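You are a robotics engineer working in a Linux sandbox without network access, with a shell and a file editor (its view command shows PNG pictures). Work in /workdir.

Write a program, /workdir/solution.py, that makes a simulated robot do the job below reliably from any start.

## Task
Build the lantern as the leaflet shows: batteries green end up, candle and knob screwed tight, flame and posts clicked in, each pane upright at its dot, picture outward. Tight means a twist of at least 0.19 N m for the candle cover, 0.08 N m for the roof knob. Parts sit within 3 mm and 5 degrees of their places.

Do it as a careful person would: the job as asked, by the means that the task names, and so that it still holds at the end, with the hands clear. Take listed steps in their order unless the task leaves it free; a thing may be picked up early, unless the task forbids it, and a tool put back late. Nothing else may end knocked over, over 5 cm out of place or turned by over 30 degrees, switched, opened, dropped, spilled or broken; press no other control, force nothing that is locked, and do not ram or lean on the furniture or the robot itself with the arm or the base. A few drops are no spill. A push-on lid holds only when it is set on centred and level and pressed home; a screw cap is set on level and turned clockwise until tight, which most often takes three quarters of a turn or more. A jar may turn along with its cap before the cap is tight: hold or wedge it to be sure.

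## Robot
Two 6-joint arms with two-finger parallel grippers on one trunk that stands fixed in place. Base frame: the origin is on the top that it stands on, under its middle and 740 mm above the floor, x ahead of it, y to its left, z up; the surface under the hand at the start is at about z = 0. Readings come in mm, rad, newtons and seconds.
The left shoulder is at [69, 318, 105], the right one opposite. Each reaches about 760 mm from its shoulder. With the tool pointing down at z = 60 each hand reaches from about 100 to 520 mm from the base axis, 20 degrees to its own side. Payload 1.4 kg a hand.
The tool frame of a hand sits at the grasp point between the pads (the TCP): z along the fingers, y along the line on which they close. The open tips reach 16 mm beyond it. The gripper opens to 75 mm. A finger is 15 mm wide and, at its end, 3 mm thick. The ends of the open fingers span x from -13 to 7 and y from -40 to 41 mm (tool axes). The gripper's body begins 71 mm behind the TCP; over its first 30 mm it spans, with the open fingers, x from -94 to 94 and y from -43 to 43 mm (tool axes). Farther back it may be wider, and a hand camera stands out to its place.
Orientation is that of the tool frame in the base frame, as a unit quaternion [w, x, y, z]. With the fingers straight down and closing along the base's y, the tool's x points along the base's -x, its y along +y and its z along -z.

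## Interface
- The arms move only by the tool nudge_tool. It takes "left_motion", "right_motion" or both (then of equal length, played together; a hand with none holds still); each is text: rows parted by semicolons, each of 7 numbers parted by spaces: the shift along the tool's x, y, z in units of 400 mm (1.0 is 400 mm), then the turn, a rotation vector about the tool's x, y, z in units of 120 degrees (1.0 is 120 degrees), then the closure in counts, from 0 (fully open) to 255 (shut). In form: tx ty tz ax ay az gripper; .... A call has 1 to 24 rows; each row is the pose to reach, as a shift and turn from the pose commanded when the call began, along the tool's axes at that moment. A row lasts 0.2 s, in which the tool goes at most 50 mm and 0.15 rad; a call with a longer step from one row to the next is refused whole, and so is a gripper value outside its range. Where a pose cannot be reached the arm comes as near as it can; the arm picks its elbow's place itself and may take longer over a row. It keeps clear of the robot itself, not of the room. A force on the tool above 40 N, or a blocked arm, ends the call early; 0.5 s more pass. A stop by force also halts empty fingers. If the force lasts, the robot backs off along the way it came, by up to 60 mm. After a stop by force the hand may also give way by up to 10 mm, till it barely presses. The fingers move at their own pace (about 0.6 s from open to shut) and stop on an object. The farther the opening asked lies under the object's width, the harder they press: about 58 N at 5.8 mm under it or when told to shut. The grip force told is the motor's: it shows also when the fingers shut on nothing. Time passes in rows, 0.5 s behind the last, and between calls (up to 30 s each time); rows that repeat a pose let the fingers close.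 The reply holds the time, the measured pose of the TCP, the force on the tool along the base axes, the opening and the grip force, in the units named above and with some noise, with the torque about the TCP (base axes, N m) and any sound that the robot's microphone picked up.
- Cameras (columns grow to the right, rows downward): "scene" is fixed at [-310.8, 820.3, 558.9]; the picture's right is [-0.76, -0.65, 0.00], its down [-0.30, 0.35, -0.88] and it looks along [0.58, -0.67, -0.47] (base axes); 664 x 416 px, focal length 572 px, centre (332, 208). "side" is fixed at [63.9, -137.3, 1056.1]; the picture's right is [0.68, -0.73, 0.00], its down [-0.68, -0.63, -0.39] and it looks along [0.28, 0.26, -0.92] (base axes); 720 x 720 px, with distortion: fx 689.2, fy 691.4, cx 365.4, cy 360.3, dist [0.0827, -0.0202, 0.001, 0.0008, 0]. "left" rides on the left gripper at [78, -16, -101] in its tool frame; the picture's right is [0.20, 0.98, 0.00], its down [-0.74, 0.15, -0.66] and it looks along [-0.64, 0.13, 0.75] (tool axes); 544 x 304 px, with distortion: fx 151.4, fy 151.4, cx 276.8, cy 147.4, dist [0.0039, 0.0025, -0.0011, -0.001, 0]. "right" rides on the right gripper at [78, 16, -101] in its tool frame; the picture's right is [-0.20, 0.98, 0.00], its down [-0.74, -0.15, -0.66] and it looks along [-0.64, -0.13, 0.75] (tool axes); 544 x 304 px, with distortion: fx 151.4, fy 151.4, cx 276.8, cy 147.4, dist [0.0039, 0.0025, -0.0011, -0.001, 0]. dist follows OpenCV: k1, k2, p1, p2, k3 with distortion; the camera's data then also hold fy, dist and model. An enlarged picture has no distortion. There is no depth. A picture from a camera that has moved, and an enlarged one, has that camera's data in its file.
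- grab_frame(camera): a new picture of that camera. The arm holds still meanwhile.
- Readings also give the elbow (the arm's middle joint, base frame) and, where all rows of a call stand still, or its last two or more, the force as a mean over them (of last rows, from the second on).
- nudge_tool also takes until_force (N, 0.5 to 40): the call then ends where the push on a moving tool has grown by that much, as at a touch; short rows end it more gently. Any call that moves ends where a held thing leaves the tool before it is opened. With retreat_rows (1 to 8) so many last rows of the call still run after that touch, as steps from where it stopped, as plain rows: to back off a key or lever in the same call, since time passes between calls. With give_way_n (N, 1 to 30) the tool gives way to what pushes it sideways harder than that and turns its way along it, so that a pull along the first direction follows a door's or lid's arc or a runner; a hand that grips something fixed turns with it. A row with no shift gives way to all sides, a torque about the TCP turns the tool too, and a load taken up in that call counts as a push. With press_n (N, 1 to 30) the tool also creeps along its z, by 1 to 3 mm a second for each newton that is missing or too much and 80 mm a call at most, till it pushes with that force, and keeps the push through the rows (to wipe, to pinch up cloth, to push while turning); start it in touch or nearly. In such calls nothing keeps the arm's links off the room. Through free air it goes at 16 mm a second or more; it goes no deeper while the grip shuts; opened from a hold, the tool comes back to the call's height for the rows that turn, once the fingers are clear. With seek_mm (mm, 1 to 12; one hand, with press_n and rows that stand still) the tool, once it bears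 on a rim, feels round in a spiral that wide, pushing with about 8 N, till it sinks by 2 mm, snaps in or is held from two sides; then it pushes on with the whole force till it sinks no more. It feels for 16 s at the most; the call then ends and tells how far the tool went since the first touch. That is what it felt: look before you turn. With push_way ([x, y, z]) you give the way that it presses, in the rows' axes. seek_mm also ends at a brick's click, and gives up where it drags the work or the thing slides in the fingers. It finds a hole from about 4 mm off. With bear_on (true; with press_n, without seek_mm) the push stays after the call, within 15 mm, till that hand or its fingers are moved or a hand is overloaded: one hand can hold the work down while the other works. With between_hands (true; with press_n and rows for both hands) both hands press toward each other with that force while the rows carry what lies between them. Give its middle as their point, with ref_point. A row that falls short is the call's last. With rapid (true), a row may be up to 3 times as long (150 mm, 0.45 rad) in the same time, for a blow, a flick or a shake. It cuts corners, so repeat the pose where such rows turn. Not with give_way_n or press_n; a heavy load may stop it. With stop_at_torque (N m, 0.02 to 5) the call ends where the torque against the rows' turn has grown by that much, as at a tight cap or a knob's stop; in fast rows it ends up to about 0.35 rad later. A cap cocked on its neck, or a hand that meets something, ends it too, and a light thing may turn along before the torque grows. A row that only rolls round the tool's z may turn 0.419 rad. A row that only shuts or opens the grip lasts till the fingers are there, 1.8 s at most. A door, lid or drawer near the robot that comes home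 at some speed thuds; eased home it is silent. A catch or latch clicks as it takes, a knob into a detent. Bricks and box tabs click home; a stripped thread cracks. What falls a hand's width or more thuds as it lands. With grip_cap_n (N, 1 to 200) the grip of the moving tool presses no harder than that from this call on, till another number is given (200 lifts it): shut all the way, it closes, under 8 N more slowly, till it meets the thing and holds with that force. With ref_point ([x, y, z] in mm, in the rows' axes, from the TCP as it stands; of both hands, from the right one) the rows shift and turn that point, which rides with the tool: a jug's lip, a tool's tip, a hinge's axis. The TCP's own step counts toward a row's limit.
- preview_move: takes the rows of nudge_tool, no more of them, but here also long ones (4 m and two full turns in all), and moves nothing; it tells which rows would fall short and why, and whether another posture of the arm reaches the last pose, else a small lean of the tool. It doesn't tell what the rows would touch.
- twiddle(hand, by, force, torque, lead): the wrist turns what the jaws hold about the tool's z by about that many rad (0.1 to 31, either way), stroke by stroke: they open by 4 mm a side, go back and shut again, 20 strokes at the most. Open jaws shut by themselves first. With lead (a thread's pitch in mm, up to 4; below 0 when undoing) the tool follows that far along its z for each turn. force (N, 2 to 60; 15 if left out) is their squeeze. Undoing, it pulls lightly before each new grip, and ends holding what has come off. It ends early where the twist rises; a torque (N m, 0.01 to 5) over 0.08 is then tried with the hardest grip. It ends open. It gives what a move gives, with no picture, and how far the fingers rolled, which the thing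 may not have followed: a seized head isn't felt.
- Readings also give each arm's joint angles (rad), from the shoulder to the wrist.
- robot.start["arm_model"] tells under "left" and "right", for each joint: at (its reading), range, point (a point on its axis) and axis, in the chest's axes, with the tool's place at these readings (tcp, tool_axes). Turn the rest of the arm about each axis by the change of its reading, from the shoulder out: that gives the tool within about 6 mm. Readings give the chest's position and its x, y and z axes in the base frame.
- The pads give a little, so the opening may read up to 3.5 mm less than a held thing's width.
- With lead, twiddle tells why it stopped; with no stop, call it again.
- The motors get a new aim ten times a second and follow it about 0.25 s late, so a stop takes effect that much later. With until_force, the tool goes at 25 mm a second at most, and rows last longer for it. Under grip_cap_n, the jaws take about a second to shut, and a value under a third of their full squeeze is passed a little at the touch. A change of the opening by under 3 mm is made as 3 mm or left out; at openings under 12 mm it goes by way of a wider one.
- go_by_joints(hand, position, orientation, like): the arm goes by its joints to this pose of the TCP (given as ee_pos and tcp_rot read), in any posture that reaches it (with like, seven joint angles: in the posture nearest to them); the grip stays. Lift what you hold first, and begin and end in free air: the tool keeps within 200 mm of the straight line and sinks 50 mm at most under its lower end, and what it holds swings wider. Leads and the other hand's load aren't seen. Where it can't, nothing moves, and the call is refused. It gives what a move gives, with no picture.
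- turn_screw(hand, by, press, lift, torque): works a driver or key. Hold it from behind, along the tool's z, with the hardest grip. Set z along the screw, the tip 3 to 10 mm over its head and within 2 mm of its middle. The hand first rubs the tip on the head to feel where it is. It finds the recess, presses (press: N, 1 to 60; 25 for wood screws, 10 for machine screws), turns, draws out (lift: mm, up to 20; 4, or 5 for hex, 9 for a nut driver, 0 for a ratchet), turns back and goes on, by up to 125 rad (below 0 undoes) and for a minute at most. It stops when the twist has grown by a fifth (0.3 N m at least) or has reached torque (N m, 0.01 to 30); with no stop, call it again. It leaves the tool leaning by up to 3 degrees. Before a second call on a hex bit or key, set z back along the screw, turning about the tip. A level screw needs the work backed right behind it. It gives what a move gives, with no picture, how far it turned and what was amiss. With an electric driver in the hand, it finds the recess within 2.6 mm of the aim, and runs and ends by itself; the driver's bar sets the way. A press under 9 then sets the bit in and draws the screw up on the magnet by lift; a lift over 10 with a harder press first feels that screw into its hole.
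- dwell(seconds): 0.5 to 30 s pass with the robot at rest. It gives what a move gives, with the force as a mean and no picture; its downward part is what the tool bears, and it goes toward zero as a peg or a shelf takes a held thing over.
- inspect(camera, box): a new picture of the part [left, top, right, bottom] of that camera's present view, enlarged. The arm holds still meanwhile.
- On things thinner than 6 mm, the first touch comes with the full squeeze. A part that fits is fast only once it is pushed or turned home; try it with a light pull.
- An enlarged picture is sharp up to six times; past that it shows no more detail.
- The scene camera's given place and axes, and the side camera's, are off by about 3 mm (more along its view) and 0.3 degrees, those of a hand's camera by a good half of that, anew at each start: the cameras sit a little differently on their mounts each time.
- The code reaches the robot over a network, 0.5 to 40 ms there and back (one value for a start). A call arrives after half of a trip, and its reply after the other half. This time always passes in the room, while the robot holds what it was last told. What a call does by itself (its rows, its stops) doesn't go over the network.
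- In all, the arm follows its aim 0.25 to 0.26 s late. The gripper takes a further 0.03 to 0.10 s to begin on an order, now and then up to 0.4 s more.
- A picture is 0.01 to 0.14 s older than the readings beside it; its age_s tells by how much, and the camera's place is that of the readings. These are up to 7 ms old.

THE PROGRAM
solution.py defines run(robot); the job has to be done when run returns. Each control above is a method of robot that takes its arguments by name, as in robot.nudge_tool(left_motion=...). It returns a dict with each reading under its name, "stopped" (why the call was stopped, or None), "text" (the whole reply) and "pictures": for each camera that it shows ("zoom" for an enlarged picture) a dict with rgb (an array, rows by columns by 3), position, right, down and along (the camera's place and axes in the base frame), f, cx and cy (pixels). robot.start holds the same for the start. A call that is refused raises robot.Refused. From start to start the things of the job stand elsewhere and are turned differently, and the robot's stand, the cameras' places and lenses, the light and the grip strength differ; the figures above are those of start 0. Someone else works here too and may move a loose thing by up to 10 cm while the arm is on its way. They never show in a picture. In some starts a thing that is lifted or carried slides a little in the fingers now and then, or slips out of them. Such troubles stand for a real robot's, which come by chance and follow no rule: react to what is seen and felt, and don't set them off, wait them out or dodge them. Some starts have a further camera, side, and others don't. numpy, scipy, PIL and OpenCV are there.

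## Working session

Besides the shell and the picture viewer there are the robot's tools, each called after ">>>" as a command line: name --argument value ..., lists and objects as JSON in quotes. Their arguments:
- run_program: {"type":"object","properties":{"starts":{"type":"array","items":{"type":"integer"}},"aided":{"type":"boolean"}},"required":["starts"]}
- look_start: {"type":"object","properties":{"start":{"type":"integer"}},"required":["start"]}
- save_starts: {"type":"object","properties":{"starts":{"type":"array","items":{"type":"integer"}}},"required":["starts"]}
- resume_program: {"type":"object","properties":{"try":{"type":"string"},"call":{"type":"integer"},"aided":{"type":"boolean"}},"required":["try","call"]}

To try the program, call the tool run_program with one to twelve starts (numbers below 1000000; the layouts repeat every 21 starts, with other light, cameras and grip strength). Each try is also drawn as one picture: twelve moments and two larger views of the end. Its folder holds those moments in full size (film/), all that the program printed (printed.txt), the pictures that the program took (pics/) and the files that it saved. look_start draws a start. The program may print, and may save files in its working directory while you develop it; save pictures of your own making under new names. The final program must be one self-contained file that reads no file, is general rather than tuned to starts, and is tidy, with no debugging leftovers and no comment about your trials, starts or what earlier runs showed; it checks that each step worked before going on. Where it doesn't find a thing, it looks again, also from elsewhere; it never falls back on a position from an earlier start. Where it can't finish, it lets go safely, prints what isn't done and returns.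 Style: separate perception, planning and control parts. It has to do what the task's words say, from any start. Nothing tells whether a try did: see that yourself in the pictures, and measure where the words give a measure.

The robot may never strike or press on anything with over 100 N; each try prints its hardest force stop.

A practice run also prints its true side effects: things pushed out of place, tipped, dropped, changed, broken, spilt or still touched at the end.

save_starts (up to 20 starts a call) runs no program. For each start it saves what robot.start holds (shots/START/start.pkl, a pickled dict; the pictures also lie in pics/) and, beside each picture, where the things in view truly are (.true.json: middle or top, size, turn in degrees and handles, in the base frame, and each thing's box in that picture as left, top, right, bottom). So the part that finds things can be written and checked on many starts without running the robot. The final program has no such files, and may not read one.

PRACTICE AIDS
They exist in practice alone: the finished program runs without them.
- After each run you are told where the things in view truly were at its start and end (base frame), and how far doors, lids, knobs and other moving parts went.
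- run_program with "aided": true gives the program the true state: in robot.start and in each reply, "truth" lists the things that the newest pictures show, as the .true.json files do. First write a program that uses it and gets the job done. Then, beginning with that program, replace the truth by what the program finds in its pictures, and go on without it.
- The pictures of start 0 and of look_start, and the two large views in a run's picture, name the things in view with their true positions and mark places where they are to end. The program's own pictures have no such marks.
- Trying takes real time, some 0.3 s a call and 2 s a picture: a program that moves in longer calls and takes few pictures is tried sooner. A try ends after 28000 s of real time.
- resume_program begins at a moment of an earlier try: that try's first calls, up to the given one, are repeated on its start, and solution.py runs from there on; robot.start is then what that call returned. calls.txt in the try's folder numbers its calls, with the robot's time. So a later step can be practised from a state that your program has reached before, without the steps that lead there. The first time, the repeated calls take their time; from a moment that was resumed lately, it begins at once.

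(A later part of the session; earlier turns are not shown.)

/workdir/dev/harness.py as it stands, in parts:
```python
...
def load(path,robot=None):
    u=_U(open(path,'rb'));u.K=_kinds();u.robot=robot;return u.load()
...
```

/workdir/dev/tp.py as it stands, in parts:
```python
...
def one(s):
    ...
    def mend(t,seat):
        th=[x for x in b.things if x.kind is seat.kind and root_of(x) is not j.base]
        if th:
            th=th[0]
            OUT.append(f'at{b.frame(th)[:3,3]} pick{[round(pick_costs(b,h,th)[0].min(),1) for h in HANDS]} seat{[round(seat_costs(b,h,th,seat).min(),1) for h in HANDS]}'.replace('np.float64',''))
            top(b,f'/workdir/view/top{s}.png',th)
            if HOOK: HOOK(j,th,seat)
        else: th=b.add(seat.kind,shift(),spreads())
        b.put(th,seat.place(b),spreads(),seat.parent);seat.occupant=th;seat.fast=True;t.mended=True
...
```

```bash
cd /workdir; for s in 129 130 131 132 133 136 137 138 139 140 148 155; do echo "#### $s"; grep -E 'TROUBLE|left the tool|STOP|END' runs/034_start$s/log.txt | cut -c1-260 | head -20; done
```

```text
#### 129
=== END t1164 c1240 real2118 cpu98
#### 130
     TROUBLE flower pane Lost('lost sight of the flower pane')
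=== END t1114 c1355 real2085 cpu86
#### 131
     TROUBLE knob Lost('lost sight of the knob')
     TROUBLE knob Lost('lost sight of the knob')
     TROUBLE knob Lost('lost sight of the knob')
     TROUBLE knob Lost('lost sight of the knob')
     TROUBLE knob Lost('lost sight of the knob')
     TROUBLE knob Lost('lost sight of the knob')
     TROUBLE knob Lost('lost sight of the knob')
     TROUBLE knob Lost('lost sight of the knob')
=== END t1044 c1344 real1475 cpu88
#### 132
  c406 t338.8 nudge_tool right rows24  pos [319.4, 123.0, 93.4] F [-2.6, -2.5, 3.6] M [0.04, 0.11, 0.0] w 11.8 59.6 STOP stopped in row 24 (right hand): the arm was blocked; the commanded pose is now the measured one heard: snap | stopped in row 24 (right hand
=== END t1068 c1172 real2001 cpu76
#### 133
=== END t233 c385 real390 cpu54
#### 136
     TROUBLE third battery Trouble('the left arm was stopped on its way: out of reach')
=== END t1054 c1137 real1922 cpu66
#### 137
     TROUBLE candle cover Lost('lost sight of the candle cover')
  c489 t385.5 nudge_tool right rows24  pos [331.1, 100.8, 103.3] F [-0.1, -2.3, 2.4] M [-0.13, 0.09, -0.06] w 11.2 60.2 STOP stopped in row 24 (right hand): the arm was blocked; the commanded pose is now the measured one heard: snap | stopped in row 24 (right 
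=== END t1062 c1212 real1938 cpu74
#### 138
     TROUBLE post 1 Lost('lost sight of the post')
     TROUBLE post 1 Trouble('the post is not to be found')
     TROUBLE post 3 Lost('lost sight of the post')
     TROUBLE post 4 Trouble('no way to bring the post 4 to its seat')
     TROUBLE post 4 Trouble('no way to bring the post 4 to its seat')
     TROUBLE post 4 Trouble('no way to bring the post 4 to its seat')
     TROUBLE post 4 Trouble('no way to bring the post 4 to its seat')
     TROUBLE post 4 Trouble('no way to bring the post 4 to its seat')
     TROUBLE post 4 Trouble('no way to bring the post 4 to its seat')
     TROUBLE post 4 Trouble('no way to bring the post 4 to its seat')
     TROUBLE post 4 Trouble('no way to bring the post 4 to its seat')
=== END t544 c796 real878 cpu70
#### 139
     TROUBLE flame Lost('lost sight of the flame')
=== END t1205 c1279 real2199 cpu80
#### 140
     TROUBLE roof Trouble('the roof does not go in')
=== END t810 c962 real1343 cpu72
#### 148
=== END t772 c883 real1190 cpu55
#### 155
     TROUBLE flame Lost('lost sight of the flame')
     TROUBLE fish pane Trouble('the fish pane cannot reach its seat in this grip')
     TROUBLE fish pane Trouble('the fish pane cannot reach its seat in this grip')
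     TROUBLE fish pane Trouble('the fish pane cannot reach its seat in this grip')
     TROUBLE fish pane Trouble('the fish pane cannot reach its seat in this grip')
     TROUBLE fish pane Trouble('the fish pane cannot reach its seat in this grip')
     TROUBLE fish pane Trouble('the fish pane cannot reach its seat in this grip')
     TROUBLE fish pane Trouble('the fish pane cannot reach its seat in this grip')
     TROUBLE fish pane Trouble('the fish pane cannot reach its seat in this grip')
=== END t643 c764 real985 cpu53
```

```bash
cd /workdir; cat dev/lt dev/lg; echo; for s in 138 148 155 140; do echo "#### $s"; dev/ls runs/034_start$s 1500 | tail -n +6 | tail -5; done
```

```text
#!/bin/bash
# traces only of a run (default last): lt [run] [width]
d=${1:-$(ls -d /workdir/runs/* | tail -1)}; [ -d "$d" ] || d=$(ls -d /workdir/runs/$1* | tail -1)
grep -v '^  [cv][0-9]' $d/log.txt | sed 's/  */ /g' | cut -c1-${2:-150} | awk '/^ (aim|down|lower|push|screw|tighten)/{printf "%s",$0;n=1;next}{if(n)print "";n=0;print}END{print ""}'
#!/bin/bash
# last run's log
d=$(ls -d /workdir/runs/* | tail -1); sed 's/  */ /g; s/nudge_tool //' $d/log.txt | cut -c1-${1:-230}

#### 138
 plan post 4 [('pick', inf), ('slide', inf), ('shift_over', inf)] ['left' '0'] TROUBLE post 4 Trouble('no way to bring the post 4 to its seat')advance:2844 < complete:2798=== CP 794 t538 trouble
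 plan post 4 [('pick', inf), ('slide', inf), ('shift_over', inf)] ['left' '0'] TROUBLE post 4 Trouble('no way to bring the post 4 to its seat')advance:2844 < complete:2798=== CP 794 t538 trouble
 plan post 4 [('pick', inf), ('slide', inf), ('shift_over', inf)] ['left' '0'] TROUBLE post 4 Trouble('no way to bring the post 4 to its seat')advance:2844 < complete:2798=== CP 794 t538 trouble
 plan post 4 [('pick', inf), ('slide', inf), ('shift_over', inf)] ['left' '0'] TROUBLE post 4 Trouble('no way to bring the post 4 to its seat')=== END t544 c796

#### 148
 plan post 1 [('pick', 0.2)] ['left' '32'] aim [1.53 5.78] aim [1.52 3.28] aim [0.38 2.27] down 0 [0.43 -4.4] push 12 [0.38 1.34] push 20 [0.38 1.12] push 27 [0.38 -0.06] True DONE post 1 [0.14 0.06]=== t386 c452 post 1
 plan post 2 [('pick', 0.1)] ['left' '32'] aim [1.74 5.75] aim [0.33 1.92] down 0 [0.36 -5.53] push 12 [0.69 1.8] push 20 [0.59 0.18] True DONE post 2 [0.11 0.03]=== t419 c490 post 2
 plan post 3 [('pick', 0.5)] ['left' '22'] aim [1.33 4.44] aim [0.48 3.06] down 0 [0.47 -4.71] push 12 [0.5 1.46] push 20 [0.7 1.49] again post 3 0.08 [0.23 1.28] push 12 [0.78 1.48] push 20 [0.86 1.79] again post 3 0.08 [0.16 1.37] push 12 [0.59 1.58] push 20 [0.34 1.56] again post 3 0.08 [0.16 1.37] push 12 [0.34 1.26] push 20 [0.13 1.46] again post 3 0.08 [0.08 1.42] push 12 [0.5 1.33] push 20 [0.49 1.24] again post 3 0.08 [0.27 1.44] push 12 [0.56 1.38] push 20 [0.62 1.29] again post 3 0.08 [0.34 1.18] push 12 [0.49 1.11] push 20 [0.54 1.08] again post 3 0.08 [0.14 1.43] push 12 [0.89 1.23] push 20 [0.99 1.46] again post 3 0.08 [0.29 1.39] push 12 [0.68 1.42] push 20 [0.73 1.43] again post 3 0.07 [0.44 1.26] push 12 [0.92 1.39] push 20 [1.02 1.82] again post 3 0.07 [0.23 1.36] push 12 [0.24 1.22] push 20 [0.51 1.27] again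 post 3 0.07 [0.2 1.32] push 12 [1.05 1.5] push 20 [1.01 1.44] again post 3 0.08 [0.26 1.33] push 12 [0.56 1.15] push 20 [0.34 1.24] again post 3 0.08 [0.13 1.18] push 12 [0.49 1.2] push 20 [0.52 1.3] again post 3 0.07 [0.33 1.33] push 12 [0.74 0.94] push 20 [0.58 1.18]=== END t772 c883

#### 155
 TROUBLE fish pane Trouble('the fish pane cannot reach its seat in this grip')approach:2403 < insert:2484 < advance:2828 < complete:2798=== CP 754 t629 trouble
 TROUBLE fish pane Trouble('the fish pane cannot reach its seat in this grip')approach:2403 < insert:2484 < advance:2828 < complete:2798=== CP 754 t629 trouble
 TROUBLE fish pane Trouble('the fish pane cannot reach its seat in this grip')approach:2403 < insert:2484 < advance:2828 < complete:2798=== CP 754 t629 trouble
 TROUBLE fish pane Trouble('the fish pane cannot reach its seat in this grip')=== END t643 c764

#### 140
 plan butterfly pane [('slide', 2.3), ('pick', inf)] slid [1.87 0.04] plan butterfly pane [('pick', 1.4)] ['left' '28'] aim [1.32 4.06] down 0 [0.8 -4.64] lower [1.1 76.62] lower [0.24 48.16] lower [0.99 20.1] push 3 [1.15 0.25] DONE butterfly pane [0.15 -0.43]=== t683 c776 butterfly pane
 plan top frame [('pick', 0.2)] ['right' '32'] jolted post 0.52 0.79 jolted post 0.17 0.77 jolted post 0.36 0.76 aim [3.1 6.31] jolted post 0.11 0.66 aim [4.75 3.04] jolted post 0.21 0.69 aim [2.53 2.47] aim [1.93 3.62] down 0 [0.67 -6.7] push 3 [0.45 0.83] DONE top frame [0.54 0.42]=== t713 c817 top frame
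 plan roof [('pick', 0.7)] ['right' '42'] aim [2.21 2.58] jolted roof 0.43 0.89 aim [5.81 2.1] aim [1.6 8.64] jolted roof 0.63 0.80 aim [4.54 2.3] down 0 [1.11 -1.2] down 4 [6.04 -3.94] aim [1.46 5.56] aim [1.38 2.42] down 0 [2.37 0.13] aim [1.7 4.32] aim [0.16 5.16] down 0 [4.6 3.23] aim [0.84 4.37] down 0 [3.61 3.23] aim [0.42 5.74] down 0 [5.34 3.45] aim [1.16 5.2] down 0 [2.91 3.51] aim [1.6 6.25] aim [1.36 4.01] down 0 [1.21 3.13] down 4 [3.5 -1.94] aim [3.45 6.07] aim [2.47 1.88] aim [1.51 2.31] down 0 [1.49 1.17] down 4 [3.25 -2.44] TROUBLE roof Trouble('the roof does not go in')enter:2446 < insert:2489 < advance:2828 < complete:2798=== CP 916 t770 trouble
 jolted roof 0.36 0.95 aim [4.04 1.94] jolted roof 0.34 0.77 jolted top frame 0.43 0.8 aim [10.96 4.23] jolted roof 0.62 0.88 jolted roof 0.66 0.85 aim [2.6 -0.32] aim [1.79 6.05] down 0 [3.11 -1.38] aim [2.76 6.86] aim [0.4 5.73] down 0 [2.54 1.14] aim [1.18 5.99] down 0 [1.3 1.08] down 4 [1.05 0.99] down 8 [1.82 0.64]=== END t810 c962
```

View /workdir/runs/034_start138/film.png

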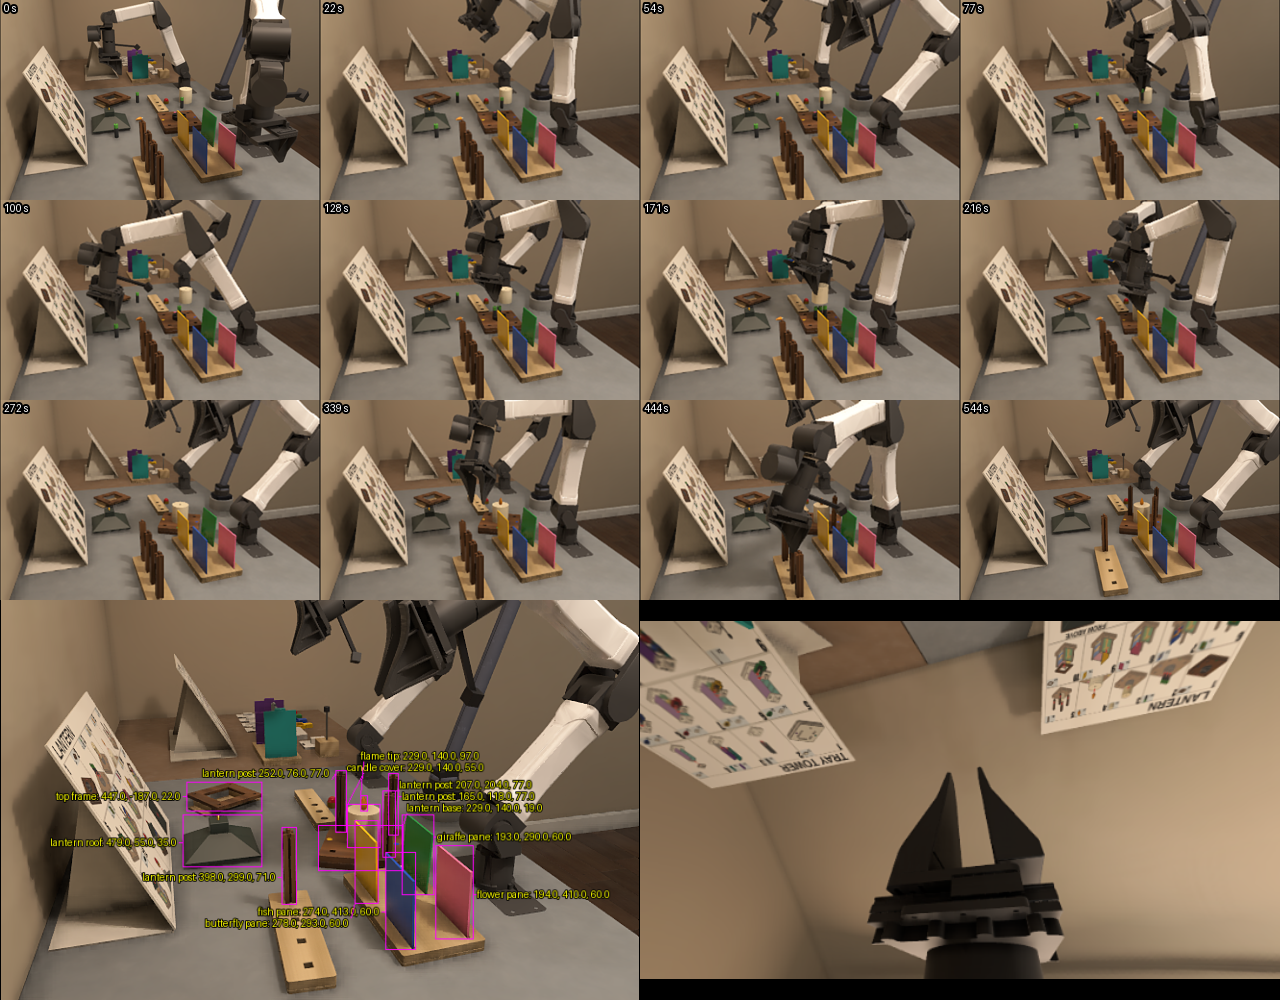

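```bash
cd /workdir; dev/lt runs/034_start138 400 | grep -v '^ *\(hunch\|face\)' | awk '/=== .* flame/{p=1} p' | sed 's/np.float64//g' | head -90 | cut -c1-260
```

```text
=== t311 c401 real520 cpu40 flame
 plan post 1 [('pick', 0.1)] ['left' '12']
 TROUBLE post 1 Lost('lost sight of the post')
check:2228 < grasp:2307 < pick:2331 < advance:2845 < complete:2798
=== CP 404 t317 real524 cpu40 trouble
 bearings ['roof'] [68.7] [49] 2.1
 sight roof 0.69 49 [480.3 48.22 0.24]
 sight post rack 0.69 171 [409.47 424.54 -0.29]
 bearings ['roof', 'post rack'] [80.01 81.75] [ 69 279] 4.0
 sight roof 0.8 69 [480.29 48.3 0.25]
 sight post rack 0.82 279 [410.58 423.87 -0.3 ]
 bearings ['pane rack', 'post rack'] [94.29 89.18] [164 68] 6.8
 sight pane rack 0.94 164 [233.99 345.21 0.29]
 sight post rack 0.89 68 [410.58 424.24 -0.31]
 bearings ['pane rack', 'post rack'] [91.26 91. ] [158 141] 7.2
 sight pane rack 0.91 158 [234.09 345.3 0.32]
 sight post rack 0.91 141 [410.83 423.99 -0.34]
 sight post 0.63 45 [480.77 418.52 7.8 ]
 bearings ['post rack'] [88.35] [208] 2.8
 sight post rack 0.88 208 [410.78 423.98 -0.34]
 sight post 0.0 67 [480.71 418.55 7.8 ]
 bearings ['post rack'] [93.52] [234] 0.7
 sight post rack 0.94 234 [410.82 424. -0.34]
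 bearings ['pane rack', 'post rack'] [78.95 95.53] [191 170] 3.3
 sight pane rack 0.79 191 [234.08 345.39 0.33]
 sight post rack 0.96 170 [410.95 423.94 -0.34]
 bearings ['pane rack', 'post rack'] [80.02 95.56] [191 170] 1.0
 sight pane rack 0.8 191 [234.1 345.39 0.34]
 sight post rack 0.96 170 [410.99 423.93 -0.34]
 bearings ['pane rack', 'post rack', 'roof', 'top frame', 'base'] [94.05 91.54 89.55 79.69 94.05] [274 189 91 133 229] 5.9
 sight pane rack 0.94 274 [234.04 345.4 0.34]
 sight post rack 0.92 189 [410.97 423.92 -0.37]
 sight roof 0.9 91 [480.1 48.44 0.29]
 sight top frame 0.8 133 [ 446.6 -193.24 17.91]
 sight base 0.94 229 [233.32 131.14 -0.08]
 sight bar 0.95 52 [262.61 -95.32 0.05]
 sight knob 0.81 45 [ 216.12 -110.72 0.26]
 sight bar 0.57 54 [ 310.1 -437.21 0.03]
 bearings ['pane rack', 'post rack', 'top frame', 'base'] [93.74 90.3 93.34 94.72] [259 223 98 256] 3.0
 sight pane rack 0.94 259 [234.11 345.42 0.36]
 sight post rack 0.9 223 [411.05 423.82 -0.38]
 sight top frame 0.93 98 [ 446.51 -193.22 17.93]
 sight base 0.95 256 [233.2 131.14 -0.09]
 sight bar 0.0 14 [ 309.93 -437.18 0.03]
 sight post 0.79 49 [457.94 402.01 7.8 ]
 bearings ['post rack'] [88.42] [196] 3.1
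 sight post rack 0.88 196 [410.99 423.83 -0.38]
 sight post 0.0 53 [457.89 402.01 7.8 ]
 bearings ['post rack'] [89.06] [77] 1.8
 sight post rack 0.89 77 [410.98 423.82 -0.38]
 sight post 0.0 61 [457.89 402. 7.8 ]
 bearings ['pane rack', 'top frame', 'base'] [94.44 96.68 95.76] [ 65 135 179] 4.7
 sight pane rack 0.94 65 [234.07 345.34 0.37]
 sight top frame 0.97 135 [ 446.48 -193.29 17.93]
 sight base 0.96 179 [233.15 131.05 -0.09]
 sight bar 0.71 53 [262.46 -94.99 0.01]
 sight knob 0.85 45 [ 216.17 -110.83 0.37]
 sight bar 0.47 32 [ 309.91 -437.22 0.02]
 bearings ['pane rack', 'top frame', 'base'] [91.71 96.97 96.55] [ 64 135 179] 1.6
 sight pane rack 0.92 64 [234.05 345.34 0.37]
 sight top frame 0.97 135 [ 446.48 -193.28 17.94]
 sight base 0.97 179 [233.14 131.05 -0.09]
 sight bar 0.71 53 [262.42 -94.71 -0.02]
 sight knob 0.85 45 [ 216.21 -110.87 0.41]
 sight bar 0.47 32 [ 309.91 -437.23 0.02]
 bearings ['pane rack', 'top frame', 'base'] [93.41 97.34 96.03] [ 64 135 179] 0.5
 sight pane rack 0.93 64 [234.03 345.34 0.37]
 sight top frame 0.97 135 [ 446.49 -193.28 17.94]
 sight base 0.96 179 [233.13 131.05 -0.1 ]
 sight bar 0.76 53 [262.41 -94.53 -0.03]
 sight knob 0.85 45 [ 216.23 -110.87 0.44]
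 sight bar 0.47 32 [ 309.92 -437.22 0.02]
 bearings ['pane rack', 'base', 'roof'] [85.44 94.94 87.63] [164 250 91] 4.1
 sight pane rack 0.85 164 [233.97 345.37 0.39]
 sight base 0.95 250 [233.15 131.06 -0.1 ]
 sight roof 0.88 91 [479.86 48.28 0.28]
 sight post 0.71 31 [538.04 441.49 7.8 ]
 bearings ['post rack'] [71.08] [67] 0.3
 sight post rack 0.71 67 [410.91 423.68 -0.39]
 sight post 0.02 67 [538.04 441.49 7.8 ]
 bearings ['post rack'] [82.49] [239] 1.7
 sight post rack 0.82 239 [410.93 423.64 -0.4 ]
 sight post 0.0 67 [538.05 441.45 7.8 ]
 bearings ['pane rack', 'post rack'] [78.52 93.2 ] [220 230] 2.8
 sight pane rack 0.79 220 [234.02 345.32 0.41]
 sight post rack 0.93 230 [410.97 423.67 -0.41]
 TROUBLE post 1 Trouble('the post is not to be found')
recover:2734 < mend:2864 < mend:13 < complete:2794
=== CP 606 t395 real640 cpu60 trouble
 plan post 1 [('pick', 0.1)] ['left' '22']
```

```bash
cd /workdir; dev/lt runs/034_start138 400 | grep -v '^ *\(hunch\|face\)' | awk '/CP 606/{p=1} p' | sed 's/np.float64//g' | head -60 | cut -c1-300; grep -E '^  (c40[1-9]|v040[1-9])' runs/034_start138/log.txt | cut -c1-200; ls runs/034_start138/dbg | grep ^040; python3 - <<'E'
import json,glob
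for f in sorted(glob.glob('/workdir/shots/*/pics/000_scene.true.json'))[:3]:
    print(f); 
    for t in json.load(open(f)): 
        if 'post' in str(t): print(t)
E
```

```text
=== CP 606 t395 real640 cpu60 trouble
 plan post 1 [('pick', 0.1)] ['left' '22']
 aim [1.63 3.32] aim [0.22 2.69] down 0 [ 0.38 -2.34] down 4 [ 0.58 -5.27] push 12 [0.58 2.03] False push 20 [0.29 1.74] False push 27 [0.32 0.28] True
 DONE post 1 [0.07 0.37]
=== t432 c650 real703 cpu61 post 1
 plan post 2 [('pick', 0.1)] ['left' '22']
 aim [0.76 5.77] down 0 [ 0.2 -5.95] push 12 [0.36 1.49] False push 20 [0.47 0.3 ] True
 DONE post 2 [0.19 0.05]
=== t466 c685 real756 cpu62 post 2
 plan post 3 [('pick', 0.1)] ['left' '22']
 TROUBLE post 3 Lost('lost sight of the post')
check:2228 < grasp:2307 < pick:2331 < advance:2845 < complete:2798
=== CP 688 t473 real760 cpu62 trouble
 bearings ['roof'] [75.24] [86] 1.0
 sight roof 0.75 86 [479.87 48.23 0.28]
 sight post rack 0.87 116 [404.45 371.65 -0.04]
 bearings ['base'] [91.87] [115] 1.3
 sight base 0.92 115 [228.73 135.3 -0.09]
 bearings ['top frame', 'roof', 'post rack'] [93.41 61.83 93.98] [134 75 80] 3.1
 sight top frame 0.93 134 [ 446.51 -193.27 17.94]
 sight roof 0.62 75 [479.93 48.18 0.33]
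 sight post rack 0.94 80 [404.07 371.45 -0.11]
 plan post 3 [('pick', 0.1)] ['left' '22']
 aim [2.25 6.74] aim [1.37 3.45] aim [0.76 3.05] down 0 [ 2.54 -0.58] aim [0.59 3.21] down 0 [ 2.19 -0.88] aim [1.53 3.97] aim [1.9 3.14] aim [0.69 3.62] down 0 [ 3.11 -0.6 ] aim [1.87 3.59] aim [0.68 3.5 ] down 0 [ 0.63 -2.88] push 12 [0.26 1.44] False push 20 [0.22 0.39] True
 DONE post 3 [0.15 0.29]
=== t536 c793 real870 cpu68 post 3
 plan post 4 [('pick', inf), ('slide', inf), ('shift_over', inf)] ['left' '0']
 TROUBLE post 4 Trouble('no way to bring the post 4 to its seat')
advance:2844 < complete:2798
=== CP 793 t536 real870 cpu68 trouble
 plan post 4 [('pick', inf), ('slide', inf), ('shift_over', inf)] ['left' '0']
 TROUBLE post 4 Trouble('no way to bring the post 4 to its seat')
advance:2844 < complete:2798
=== CP 794 t538 real872 cpu69 trouble
 plan post 4 [('pick', inf), ('slide', inf), ('shift_over', inf)] ['left' '0']
 TROUBLE post 4 Trouble('no way to bring the post 4 to its seat')
advance:2844 < complete:2798
=== CP 794 t538 real872 cpu69 trouble
 plan post 4 [('pick', inf), ('slide', inf), ('shift_over', inf)] ['left' '0']
 TROUBLE post 4 Trouble('no way to bring the post 4 to its seat')
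advance:2844 < complete:2798
=== CP 794 t538 real872 cpu69 trouble
 plan post 4 [('pick', inf), ('slide', inf), ('shift_over', inf)] ['left' '0']
 TROUBLE post 4 Trouble('no way to bring the post 4 to its seat')
advance:2844 < complete:2798
=== CP 794 t538 real873 cpu69 trouble
 plan post 4 [('pick', inf), ('slide', inf), ('shift_over', inf)] ['left' '0']
 TROUBLE post 4 Trouble('no way to bring the post 4 to its seat')
advance:2844 < complete:2798
=== CP 794 t538 real873 cpu70 trouble
 plan post 4 [('pick', inf), ('slide', inf), ('shift_over', inf)] ['left' '0']
 TROUBLE post 4 Trouble('no way to bring the post 4 to its seat')
advance:2844 < complete:2798
=== CP 794 t538 real873 cpu70 trouble
 plan post 4 [('pick', inf), ('slide', inf), ('shift_over', inf)] ['left' '0']
 TROUBLE post 4 Trouble('no way to bring the post 4 to its seat')
=== END t544 c796 real878 cpu70

  v0401_148 left f765 flame:0.83 candle cover:0.93 base:1.00 n [35, 70, 40] chi 1.3
  c402 t314.8 nudge_tool right rows15  pos [249.5, -300.2, 317.1] F [-0.3, 1.4, -1.2] M [-0.02, -0.04, -0.06] w 21.3 0.0  
  c403 t316.9 nudge_tool left rows8  pos [406.7, 349.4, 163.0] F [-5.6, -0.8, -4.2] M [0.01, 0.01, -0.06] w 34.2 0.1  
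  v0404_149 left f444 post:0.23 n [61] chi 3.5
  c405 t317.9 nudge_tool left rows2  pos [406.7, 349.9, 174.2] F [-1.0, -0.8, -2.6] M [0.0, -0.04, 0.02] w 34.2 0.0  
  c406 t318.7 nudge_tool right rows1  pos [249.8, -299.7, 317.2] F [-1.2, -1.6, -0.6] M [0.02, 0.02, -0.01] w 21.3 0.0  
  c407 t321.9 nudge_tool left rows12  pos [488.6, 393.4, 197.9] F [-6.6, 1.0, -3.2] M [0.06, -0.03, 0.0] w 34.2 0.0  
0400_147.jpg
0401_148.jpg
0404_149.jpg
/workdir/shots/0/pics/000_scene.true.json
/workdir/shots/1/pics/000_scene.true.json
/workdir/shots/10/pics/000_scene.true.json
```

View /workdir/runs/034_start138/dbg/0404_149.jpg

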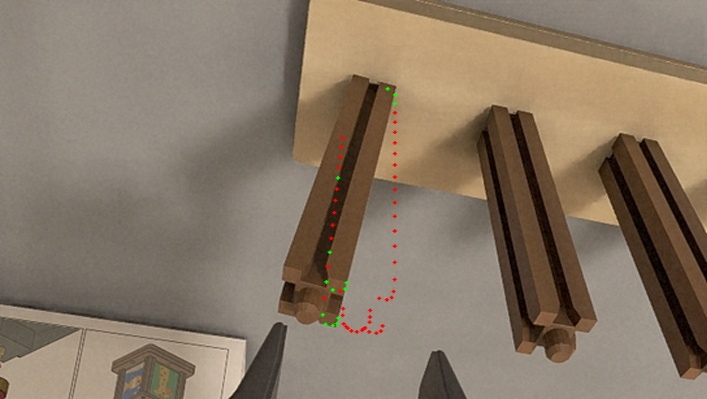

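```bash
cd /workdir; grep -E 'post rack' runs/034_start138/log.txt | head -12 | cut -c1-200; head -c 1500 shots/12/pics/000_scene.true.json; ls runs/034_start138/ runs/034_start138/film; python3 - <<'E'
import json,glob
for f in sorted(glob.glob('/workdir/shots/*/pics/000_scene.true.json'),key=lambda f:int(f.split('/')[3])):
    d=json.load(open(f)); d=d if isinstance(d,list) else d.get('things',d)
    P=[t for t in d if 'post' in str(t.get('name'))]
    print(f.split('/')[3],[[round(v) for v in t['middle']] for t in P])
E
```

```text
     hunch post rack 0.57 [420. 410.   0.]
     hunch post rack 0.54 [420. 460.   0.]
     hunch post rack 0.43 [415. 355.   0.]
     sight post rack 0.81 271 [420.09 408.4   -0.02]
     bearings  ['post rack'] [70.48] [104] 3.6
     sight post rack 0.7 104 [419.85 408.16  -0.01]
     bearings  ['pane rack', 'roof', 'base', 'post rack'] [90.9  81.82 93.91 80.25] [179  36 211 309] 22.6
     sight post rack 0.8 309 [413.11 415.75  -0.1 ]
     bearings  ['pane rack', 'roof', 'base', 'post rack', 'candle cover'] [93.19 85.52 92.52 73.78 98.43] [111  91 246 233  97] 8.2
     sight post rack 0.74 233 [415.07 425.39  -0.14]
     bearings  ['pane rack', 'top frame', 'candle cover', 'roof', 'base', 'post rack'] [94.83 78.99 86.73 83.51 81.8  83.96] [274 133  96  89 189 233] 19.3
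     sight post rack 0.84 233 [412.99 426.94  -0.23]
{"time_s": 0.0, "things": [{"name": "lantern base", "centre": [230.0, 118.0, 19.0], "size": [140.0, 140.0, 38.0], "yaw": 176.0, "tilt": 0, "foot_top_z": [0.0, 38.0], "box": [266, 256, 327, 292]}, {"name": "battery", "centre": [337.0, -151.0, 25.0], "size": [14.0, 14.0, 50.0], "yaw": 71.0, "tilt": 0, "foot_top_z": [0.0, 51.0], "box": [404, 286, 412, 311]}, {"name": "battery", "centre": [467.0, 160.0, 25.0], "size": [14.0, 14.0, 50.0], "yaw": 2.0, "tilt": 0, "foot_top_z": [0.0, 51.0], "box": [376, 238, 382, 257]}, {"name": "battery", "centre": [166.0, -34.0, 25.0], "size": [14.0, 14.0, 50.0], "yaw": 24.0, "tilt": 0, "foot_top_z": [0.0, 51.0], "box": [303, 282, 310, 287]}, {"name": "giraffe pane", "centre": [193.0, 290.0, 60.0], "size": [86.0, 3.0, 109.0], "yaw": -88.0, "tilt": 2, "foot_top_z": [5.0, 114.0], "box": [252, 213, 269, 258]}, {"name": "fish pane", "centre": [274.0, 413.0, 60.0], "size": [86.0, 3.0, 109.0], "yaw": -88.0, "tilt": 2, "foot_top_z": [5.0, 114.0], "box": [265, 200, 279, 241]}, {"name": "flower pane", "centre": [194.0, 410.0, 60.0], "size": [86.0, 3.0, 109.0], "yaw": -88.0, "tilt": 3, "foot_top_z": [5.0, 114.0], "box": [238, 203, 251, 245]}, {"name": "butterfly pane", "centre": [278.0, 293.0, 60.0], "size": [86.0, 3.0, 109.0], "yaw": -88.0, "tilt": 2, "foot_top_z": [5.0, 114.0], "box": [283, 209, 299, 253]}, {"name": "top frame", "centre": [447.0, -187.0, 22.0], "size": [122.0, 122.0, 8.0], "yaw": -60.0, "tilt": 0, "foot_top_z": [18.0, 26.0], "box": [423, 2runs/034_start138/:
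calls.txt
cp
dbg
film
film.png
log.txt
pics
printed.txt
solution.py

runs/034_start138/film:
00_0s.png
01_22s.png
02_54s.png
03_77s.png
04_100s.png
05_128s.png
06_171s.png
07_216s.png
08_272s.png
09_339s.png
10_444s.png
11_544s.pngTraceback (most recent call last):
  File "<stdin>", line 5, in <module>
KeyError: 'middle'
```

```bash
cd /workdir; awk '/plan post 3/{p=1} p' runs/034_start148/log.txt | sed 's/  */ /g; s/nudge_tool //' | cut -c1-250 | sed -n 18,62p
```

```text
 c507 t439.1 left rows2 pos [204.5, 252.6, 136.4] F [1.5, 1.2, 1.6] M [0.03, 0.04, 0.01] w 15.2 60.1 
 v0508_195 left f267 post:0.80 base:1.00 n [51, 83] chi 0.3
 v0509_196 right f329 post:0.89 base:1.00 n [28, 34] chi 0.4
 aim [1.33 4.44]
 c510 t440.2 left rows2 pos [205.0, 251.6, 135.1] F [1.2, 0.3, 0.2] M [0.0, -0.01, 0.05] w 15.2 60.3 
 v0511_197 left f266 post:0.76 base:0.99 n [51, 83] chi 0.2
 v0512_198 right f331 post:0.96 base:0.97 n [27, 33] chi 0.4
 aim [0.48 3.06]
 c513 t442.0 left rows6 pos [206.0, 252.1, 127.4] F [0.7, -2.2, 2.6] M [0.03, -0.03, 0.06] w 15.2 60.2 
 v0514_199 left f272 post:0.79 base:0.99 n [47, 81] chi 0.2
 v0515_200 right f346 post:0.91 base:1.00 n [22, 30] chi 0.2
 down 0 [ 0.47 -4.71]
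 c516 t443.3 left rows3 pos [205.4, 252.1, 121.4] F [0.1, 0.3, 3.8] M [0.0, 0.02, 0.0] w 15.2 60.0 
 c517 t445.0 left rows6 pos [204.4, 252.8, 119.7] F [0.4, -0.5, 11.3] M [-0.04, -0.11, 0.0] w 15.2 60.5 
 c518 t446.1 left rows3 pos [205.1, 252.7, 121.4] F [-0.9, 0.0, -0.4] M [-0.03, -0.13, 0.01] w 15.2 60.1 
 v0519_201 left f276 post:0.75 base:0.99 n [44, 77] chi 0.2
 v0520_202 right f357 post:0.85 base:1.00 n [20, 29] chi 0.0
 push 12 [0.5 1.46] False
 c521 t447.8 left rows9 pos [204.1, 252.8, 119.8] F [0.8, 0.7, 10.8] M [-0.08, -0.13, 0.01] w 15.2 59.6 left hand out of reach, approached as far as the arm can: row 5 (row 5: the arm would meet the robot's body; short by 6.0 mm and 0.017 rad)
 c522 t448.6 go_by_joints left rows1 pos [205.0, 252.9, 121.4] F [-2.6, -1.8, 0.3] M [-0.03, -0.01, 0.03] w 15.2 59.9 
 c523 t449.3 left rows1 pos [204.9, 252.5, 121.5] F [-0.1, 0.6, 0.8] M [0.04, 0.05, 0.0] w 15.2 60.5 
 v0524_203 left f277 post:0.77 base:0.99 n [44, 77] chi 0.4
 v0525_204 right f354 post:0.90 base:1.00 n [20, 31] chi 0.2
 push 20 [0.7 1.49] False
 c526 t450.2 left rows1 pos [204.8, 252.6, 121.6] F [-0.5, -0.4, 1.2] M [0.03, 0.05, 0.03] w 15.2 59.3 
 c527 t450.9 left rows1 pos [204.9, 252.2, 121.7] F [0.7, 0.4, 0.5] M [-0.03, 0.01, -0.02] w 25.3 0.0 
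 c528 t452.4 left rows5 pos [205.4, 252.0, 159.0] F [-0.4, -0.7, -2.0] M [0.04, -0.02, 0.0] w 25.3 0.0 
 v0529_205 left f329 post:0.84 base:1.00 n [63, 74] chi 0.2
 v0530_206 right f357 post:0.98 base:1.00 n [52, 29] chi 0.2
 again post 3 0.08062601760304841 [0.23 1.28]
 c531 t457.1 right rows19 pos [265.1, -298.4, 332.6] F [0.7, -2.3, 0.3] M [0.0, -0.12, 0.07] w 21.6 0.0 
 c532 t458.3 left rows1 pos [205.6, 251.5, 160.2] F [0.1, 1.0, -0.1] M [-0.02, -0.02, -0.01] w 34.1 0.0 
 v0533_207 left f377 post:0.83 n [65] chi 0.2
 c534 t459.1 left rows1 pos [205.4, 250.7, 151.8] F [0.6, 0.4, 1.4] M [0.01, 0.03, -0.03] w 34.1 0.0 
 v0535_208 left f364 post:0.82 n [65] chi 0.3
 c536 t460.1 left rows2 pos [205.4, 252.1, 133.1] F [0.9, -1.7, 1.6] M [0.01, 0.02, 0.02] w 34.1 0.0 
 v0537_209 left f336 post:0.89 n [65] chi 0.3
 c538 t461.3 left rows3 pos [204.7, 251.2, 122.9] F [1.5, 0.6, 2.0] M [-0.02, 0.06, -0.02] w 34.1 0.0 
 v0539_210 left f321 post:0.82 n [65] chi 0.1
 c540 t462.2 left rows1 pos [204.4, 251.2, 122.6] F [1.1, -1.1, 0.5] M [0.01, 0.0, -0.02] w 15.2 60.1 
 c541 t466.7 right rows19 pos [90.7, 109.8, 140.5] F [1.0, -1.2, 0.3] M [-0.02, 0.0, 0.02] w 21.6 0.0 
 c542 t468.4 left rows6 pos [203.4, 251.6, 121.0] F [-0.1, 0.1, 8.3] M [-0.06, -0.18, -0.02] w 15.2 59.8 
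 c543 t469.6 left rows3 pos [204.4, 250.8, 122.5] F [0.6, 1.1, 3.3] M [-0.01, 0.01, -0.08] w 15.2 60.0 
 v0544_211 left f281 post:0.80 base:0.99 n [44, 76] chi 0.5
 v0545_212 right f354 post:0.85 base:1.00 n [20, 31] chi 0.7
```

```bash
cd /workdir; awk '/plan fish pane/{p=1} p' runs/034_start155/log.txt | sed 's/  */ /g; s/nudge_tool //' | cut -c1-220 | head -60; dev/ls runs/034_start155 900 | grep -i flame | head -5
```

```text
 plan fish pane [('slide', 1.8), ('pick', inf)]
 c726 t595.8 left rows17 pos [260.2, 297.8, 326.8] F [0.0, -1.3, 1.2] M [0.03, -0.02, -0.01] w 12.0 0.0 
 c727 t601.2 right rows24 pos [202.4, -101.5, 231.6] F [0.2, -0.6, -0.1] M [0.05, 0.05, -0.04] w 34.4 0.1 
 c728 t603.2 right rows7 pos [196.0, -93.7, 167.9] F [-2.1, -1.3, -3.2] M [0.02, -0.06, -0.01] w 34.4 0.1 
 v0729_308 right f441 post:0.89 n [53] chi 0.4
 c730 t604.0 right rows1 pos [196.0, -94.1, 157.0] F [1.5, 2.0, 2.1] M [-0.05, 0.03, 0.0] w 34.4 0.0 
 v0731_309 right f419 post:0.81 n [53] chi 0.1
 c732 t605.2 right rows3 pos [196.2, -95.8, 119.2] F [1.9, 4.7, 2.5] M [-0.05, 0.02, -0.04] w 34.4 0.0 
 v0733_310 right f337 post:0.84 n [51] chi 0.2
 c734 t606.5 right rows3 pos [197.4, -95.1, 111.2] F [-0.9, -1.6, -1.6] M [0.02, 0.01, 0.01] w 34.4 0.1 
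 v0735_311 right f318 post:0.90 n [51] chi 0.4
 c736 t607.9 right rows1 pos [197.0, -95.0, 111.2] F [-0.8, 0.3, 0.4] M [-0.02, 0.02, 0.02] w 15.2 58.0 
 c737 t612.8 right rows22 pos [292.0, -101.7, 110.5] F [0.3, 0.6, 1.9] M [-0.06, 0.05, 0.19] w 15.2 57.8 
 c738 t613.6 right rows1 pos [291.6, -101.2, 110.5] F [0.1, 0.1, 0.0] M [-0.02, 0.01, 0.03] w 15.2 57.9 
 c739 t614.5 right rows1 pos [292.0, -101.5, 110.5] F [-0.6, 0.1, 0.5] M [0.04, 0.02, 0.05] w 25.2 0.0 
 c740 t616.5 right rows7 pos [291.9, -102.5, 166.5] F [-0.6, 0.1, -0.8] M [0.02, -0.06, 0.0] w 25.2 0.0 
 v0741_312 right f787 base:1.00 n [28] chi 0.6
 v0742_313 scene f3419 base:1.00 n [56] chi 0.4
 slid [1.27 0. ]
 plan fish pane [('pick', 0.9)] ['left' '34']
 c743 t619.0 right rows9 pos [263.3, -300.7, 329.9] F [-0.5, 0.8, 0.9] M [-0.04, 0.05, -0.04] w 25.2 0.0 
 c744 t623.6 left rows20 pos [392.2, 134.4, 148.4] F [-4.6, 0.1, -1.3] M [0.06, -0.06, -0.03] w 20.8 0.2 
 v0745_314 left f382 fish pane:0.87 n [45] chi 1.1
 c746 t624.4 left rows1 pos [392.4, 135.1, 134.8] F [1.2, -0.7, 1.6] M [-0.02, 0.06, 0.0] w 20.8 0.1 
 v0747_315 left f364 fish pane:0.87 n [47] chi 0.2
 c748 t625.6 left rows3 pos [392.3, 135.2, 105.1] F [0.3, -0.3, 0.9] M [-0.02, 0.03, 0.03] w 20.8 0.1 
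 v0749_316 left f335 fish pane:0.82 n [50] chi 0.2
 c750 t626.8 left rows3 pos [393.9, 135.4, 94.0] F [0.5, -0.2, 1.7] M [0.01, 0.04, 0.01] w 20.8 0.1 
 v0751_317 left f323 fish pane:0.78 n [51] chi 0.3
 c752 t627.8 left rows1 pos [393.0, 135.7, 94.4] F [0.3, -0.2, 0.8] M [-0.03, -0.03, 0.0] w 2.0 58.4 
 c753 t629.4 left rows5 pos [392.6, 135.5, 131.0] F [-0.6, 0.4, -1.5] M [-0.04, 0.01, 0.03] w 2.0 57.3 
 jolted fish pane 0.6545454545454545 0.8148148148148148
 v0754_318 left f211 fish pane:0.81 n [55] chi 1.6
 TROUBLE fish pane Trouble('the fish pane cannot reach its seat in this grip')
approach:2403 < insert:2484 < advance:2828 < complete:2798
=== CP 754 t629 real969 cpu52 trouble
 TROUBLE fish pane Trouble('the fish pane cannot reach its seat in this grip')
approach:2403 < insert:2484 < advance:2828 < complete:2798
=== CP 754 t629 real969 cpu52 trouble
 TROUBLE fish pane Trouble('the fish pane cannot reach its seat in this grip')
approach:2403 < insert:2484 < advance:2828 < complete:2798
=== CP 754 t629 real969 cpu52 trouble
 TROUBLE fish pane Trouble('the fish pane cannot reach its seat in this grip')
approach:2403 < insert:2484 < advance:2828 < complete:2798
=== CP 754 t629 real969 cpu52 trouble
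 TROUBLE fish pane Trouble('the fish pane cannot reach its seat in this grip')
approach:2403 < insert:2484 < advance:2828 < complete:2798
=== CP 754 t629 real969 cpu52 trouble
 TROUBLE fish pane Trouble('the fish pane cannot reach its seat in this grip')
approach:2403 < insert:2484 < advance:2828 < complete:2798
=== CP 754 t629 real969 cpu52 trouble
 TROUBLE fish pane Trouble('the fish pane cannot reach its seat in this grip')
approach:2403 < insert:2484 < advance:2828 < complete:2798
=== CP 754 t629 real969 cpu52 trouble
 TROUBLE fish pane Trouble('the fish pane cannot reach its seat in this grip')
 c755 t634.0 left rows19 pos [181.2, 113.2, 105.8] F [1.9, -0.7, 1.8] M [0.02, 0.07, -0.08] w 2.0 57.7 
 v0756_319 left f226 fish pane:0.94 n [53] chi 0.2
 c757 t634.8 left rows1 pos [182.0, 113.0, 97.6] F [-0.3, -0.5, 0.4] M [0.05, 0.02, -0.03] w 2.0 58.3 
 c758 t636.5 left rows6 pos [184.3, 111.3, 89.5] F [0.3, -2.3, 2.6] M [0.06, 0.08, 0.02] w 2.0 57.9 
 c759 t637.3 left rows1 pos [184.6, 111.4, 89.6] F [-2.1, -0.1, -0.8] M [-0.02, -0.01, 0.05] w 2.0 58.3 
 plan flame [('shift_over', 22.1), ('pick', inf), ('slide', inf)] ['right' '85'] jolted flame 0.13 0.72 TROUBLE flame Lost('lost sight of the flame')check:2228 < set_down:2518 < shift_over:2523 < advance:2845 < complete:2798=== CP 415 t315 trouble
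 plan flame [('pick', 4.8), ('slide', 5.3), ('shift_over', 11.7)] ['right' '76'] aim [0.73 6.04] aim [0.87 2.29] aim [1.11 3.06] aim [0.75 2.12] down 0 [0.39 0.05] down 4 [0.58 -0.67] down 8 [0.7 -1.81] push 12 [0.4 4.31] push 20 [0.63 0.06] True DONE flame [0.05 0.32]=== t370 c488 flame
```

```bash
cd /workdir; dev/ls runs/034_start131 1500 | tail -9 | cut -c1-1500; awk '/TROUBLE knob/{exit} {a[NR%30]=$0} END{for(i=NR+1;i<=NR+30;i++)print a[i%30]}' runs/034_start131/log.txt | sed 's/  */ /g; s/nudge_tool //' | cut -c1-170
```

```text
 plan knob [('pick', 3.5)] ['left' '29'] TROUBLE knob Lost('lost sight of the knob')check:2228 < grasp:2307 < pick:2331 < advance:2845 < complete:2798=== CP 929 t819 trouble
 plan knob [('pick', 3.5)] ['left' '29'] TROUBLE knob Lost('lost sight of the knob')check:2228 < grasp:2307 < pick:2331 < advance:2845 < complete:2798=== CP 988 t849 trouble
 plan knob [('pick', 3.5)] ['left' '29'] TROUBLE knob Lost('lost sight of the knob')check:2228 < grasp:2307 < pick:2331 < advance:2845 < complete:2798=== CP 1047 t881 trouble
 plan knob [('pick', 3.5)] ['left' '29'] TROUBLE knob Lost('lost sight of the knob')check:2228 < grasp:2307 < pick:2331 < advance:2845 < complete:2798=== CP 1106 t913 trouble
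 plan knob [('pick', 3.5)] ['left' '29'] TROUBLE knob Lost('lost sight of the knob')check:2228 < grasp:2307 < pick:2331 < advance:2845 < complete:2798=== CP 1165 t945 trouble
 plan knob [('pick', 3.5)] ['left' '29'] TROUBLE knob Lost('lost sight of the knob')check:2228 < grasp:2307 < pick:2331 < advance:2845 < complete:2798=== CP 1224 t977 trouble
 plan knob [('pick', 3.5)] ['left' '29'] TROUBLE knob Lost('lost sight of the knob')check:2228 < grasp:2307 < pick:2331 < advance:2845 < complete:2798=== CP 1283 t1009 trouble
 plan knob [('pick', 3.5)] ['left' '29'] TROUBLE knob Lost('lost sight of the knob')=== END t1044 c1344

 v0908_384 left f232 roof:0.89 top frame:1.00 n [74, 10, 0] chi 0.7
 v0909_385 right f319 roof:0.92 top frame:0.64 n [52, 28, 0] chi 0.3
 aim [1.85 6.36]
 c910 t801.1 left rows3 pos [303.6, 203.2, 201.8] F [-2.0, 2.1, -3.9] M [-0.01, -0.01, 0.0] w 33.6 53.3 
 v0911_386 left f234 roof:0.91 top frame:1.00 n [74, 10, 0] chi 0.3
 v0912_387 right f321 roof:0.94 top frame:0.92 n [53, 13, 0] chi 0.3
 aim [0.5 1.93]
 c913 t802.7 left rows5 pos [303.8, 203.9, 194.6] F [1.7, -1.0, 0.4] M [0.02, 0.07, -0.01] w 33.6 52.4 
 v0914_388 left f240 roof:0.92 n [72, 0, 0] chi 0.1
 v0915_389 right f328 roof:0.96 top frame:0.92 n [53, 13, 0] chi 0.1
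 down 0 [ 0.45 -5.34]
 c916 t803.6 left rows1 pos [303.8, 204.7, 193.7] F [0.0, -1.2, 0.4] M [0.1, 0.07, 0.03] w 33.6 52.5 
 c917 t804.7 left rows3 pos [303.5, 204.8, 193.5] F [-0.7, -1.0, 0.1] M [-0.1, -0.09, 0.03] w 33.6 52.6 
 c918 t805.4 left rows1 pos [303.5, 204.2, 193.8] F [-1.0, 0.3, -3.2] M [-0.03, 0.01, -0.07] w 33.6 52.8 
 v0919_390 left f242 roof:0.89 n [72, 0, 0] chi 0.3
 v0920_391 right f331 roof:0.94 top frame:0.85 n [53, 13, 0] chi 0.8
 push 3 [0.12 0.15] False
 c921 t806.2 left rows1 pos [303.6, 204.5, 193.7] F [-1.0, 0.4, -1.7] M [-0.01, 0.02, -0.03] w 33.6 52.8 
 c922 t807.5 left rows1 pos [304.9, 203.6, 196.1] F [0.2, 0.6, -0.9] M [0.01, 0.01, 0.0] w 42.6 0.0 
 c923 t809.0 left rows5 pos [307.4, 204.0, 236.3] F [1.0, -1.3, 1.0] M [0.0, 0.0, 0.08] w 42.6 0.1 
 v0924_392 left f268 roof:0.90 n [71, 0, 0] chi 0.1
 v0925_393 right f331 roof:0.96 top frame:0.92 n [76, 13, 0] chi 0.7
 DONE roof [0.24 0.12]
=== t809 c925 real1225 cpu63 roof
 plan knob [('pick', 3.5)] ['left' '29']
 c926 t814.5 right rows24 pos [288.5, -292.5, 310.3] F [1.4, 0.0, 2.9] M [-0.02, 0.06, 0.05] w 74.9 0.1 
 c927 t815.6 right rows3 pos [270.6, -301.6, 330.7] F [0.1, 0.3, 1.7] M [-0.03, 0.06, -0.01] w 74.9 0.1 
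 c928 t818.6 left rows12 pos [238.2, 45.2, 74.5] F [2.0, -2.2, 0.1] M [0.06, 0.07, 0.06] w 42.6 0.0 
 v0929_394 left f625 knob:0.27 n [45] chi 0.8
 c907 t799.8 left rows2 pos [302.9, 205.7, 206.4] F [-0.6, 0.6, -1.1] M [0.0, 0.05, 0.01] w 33.6 53.3 
```

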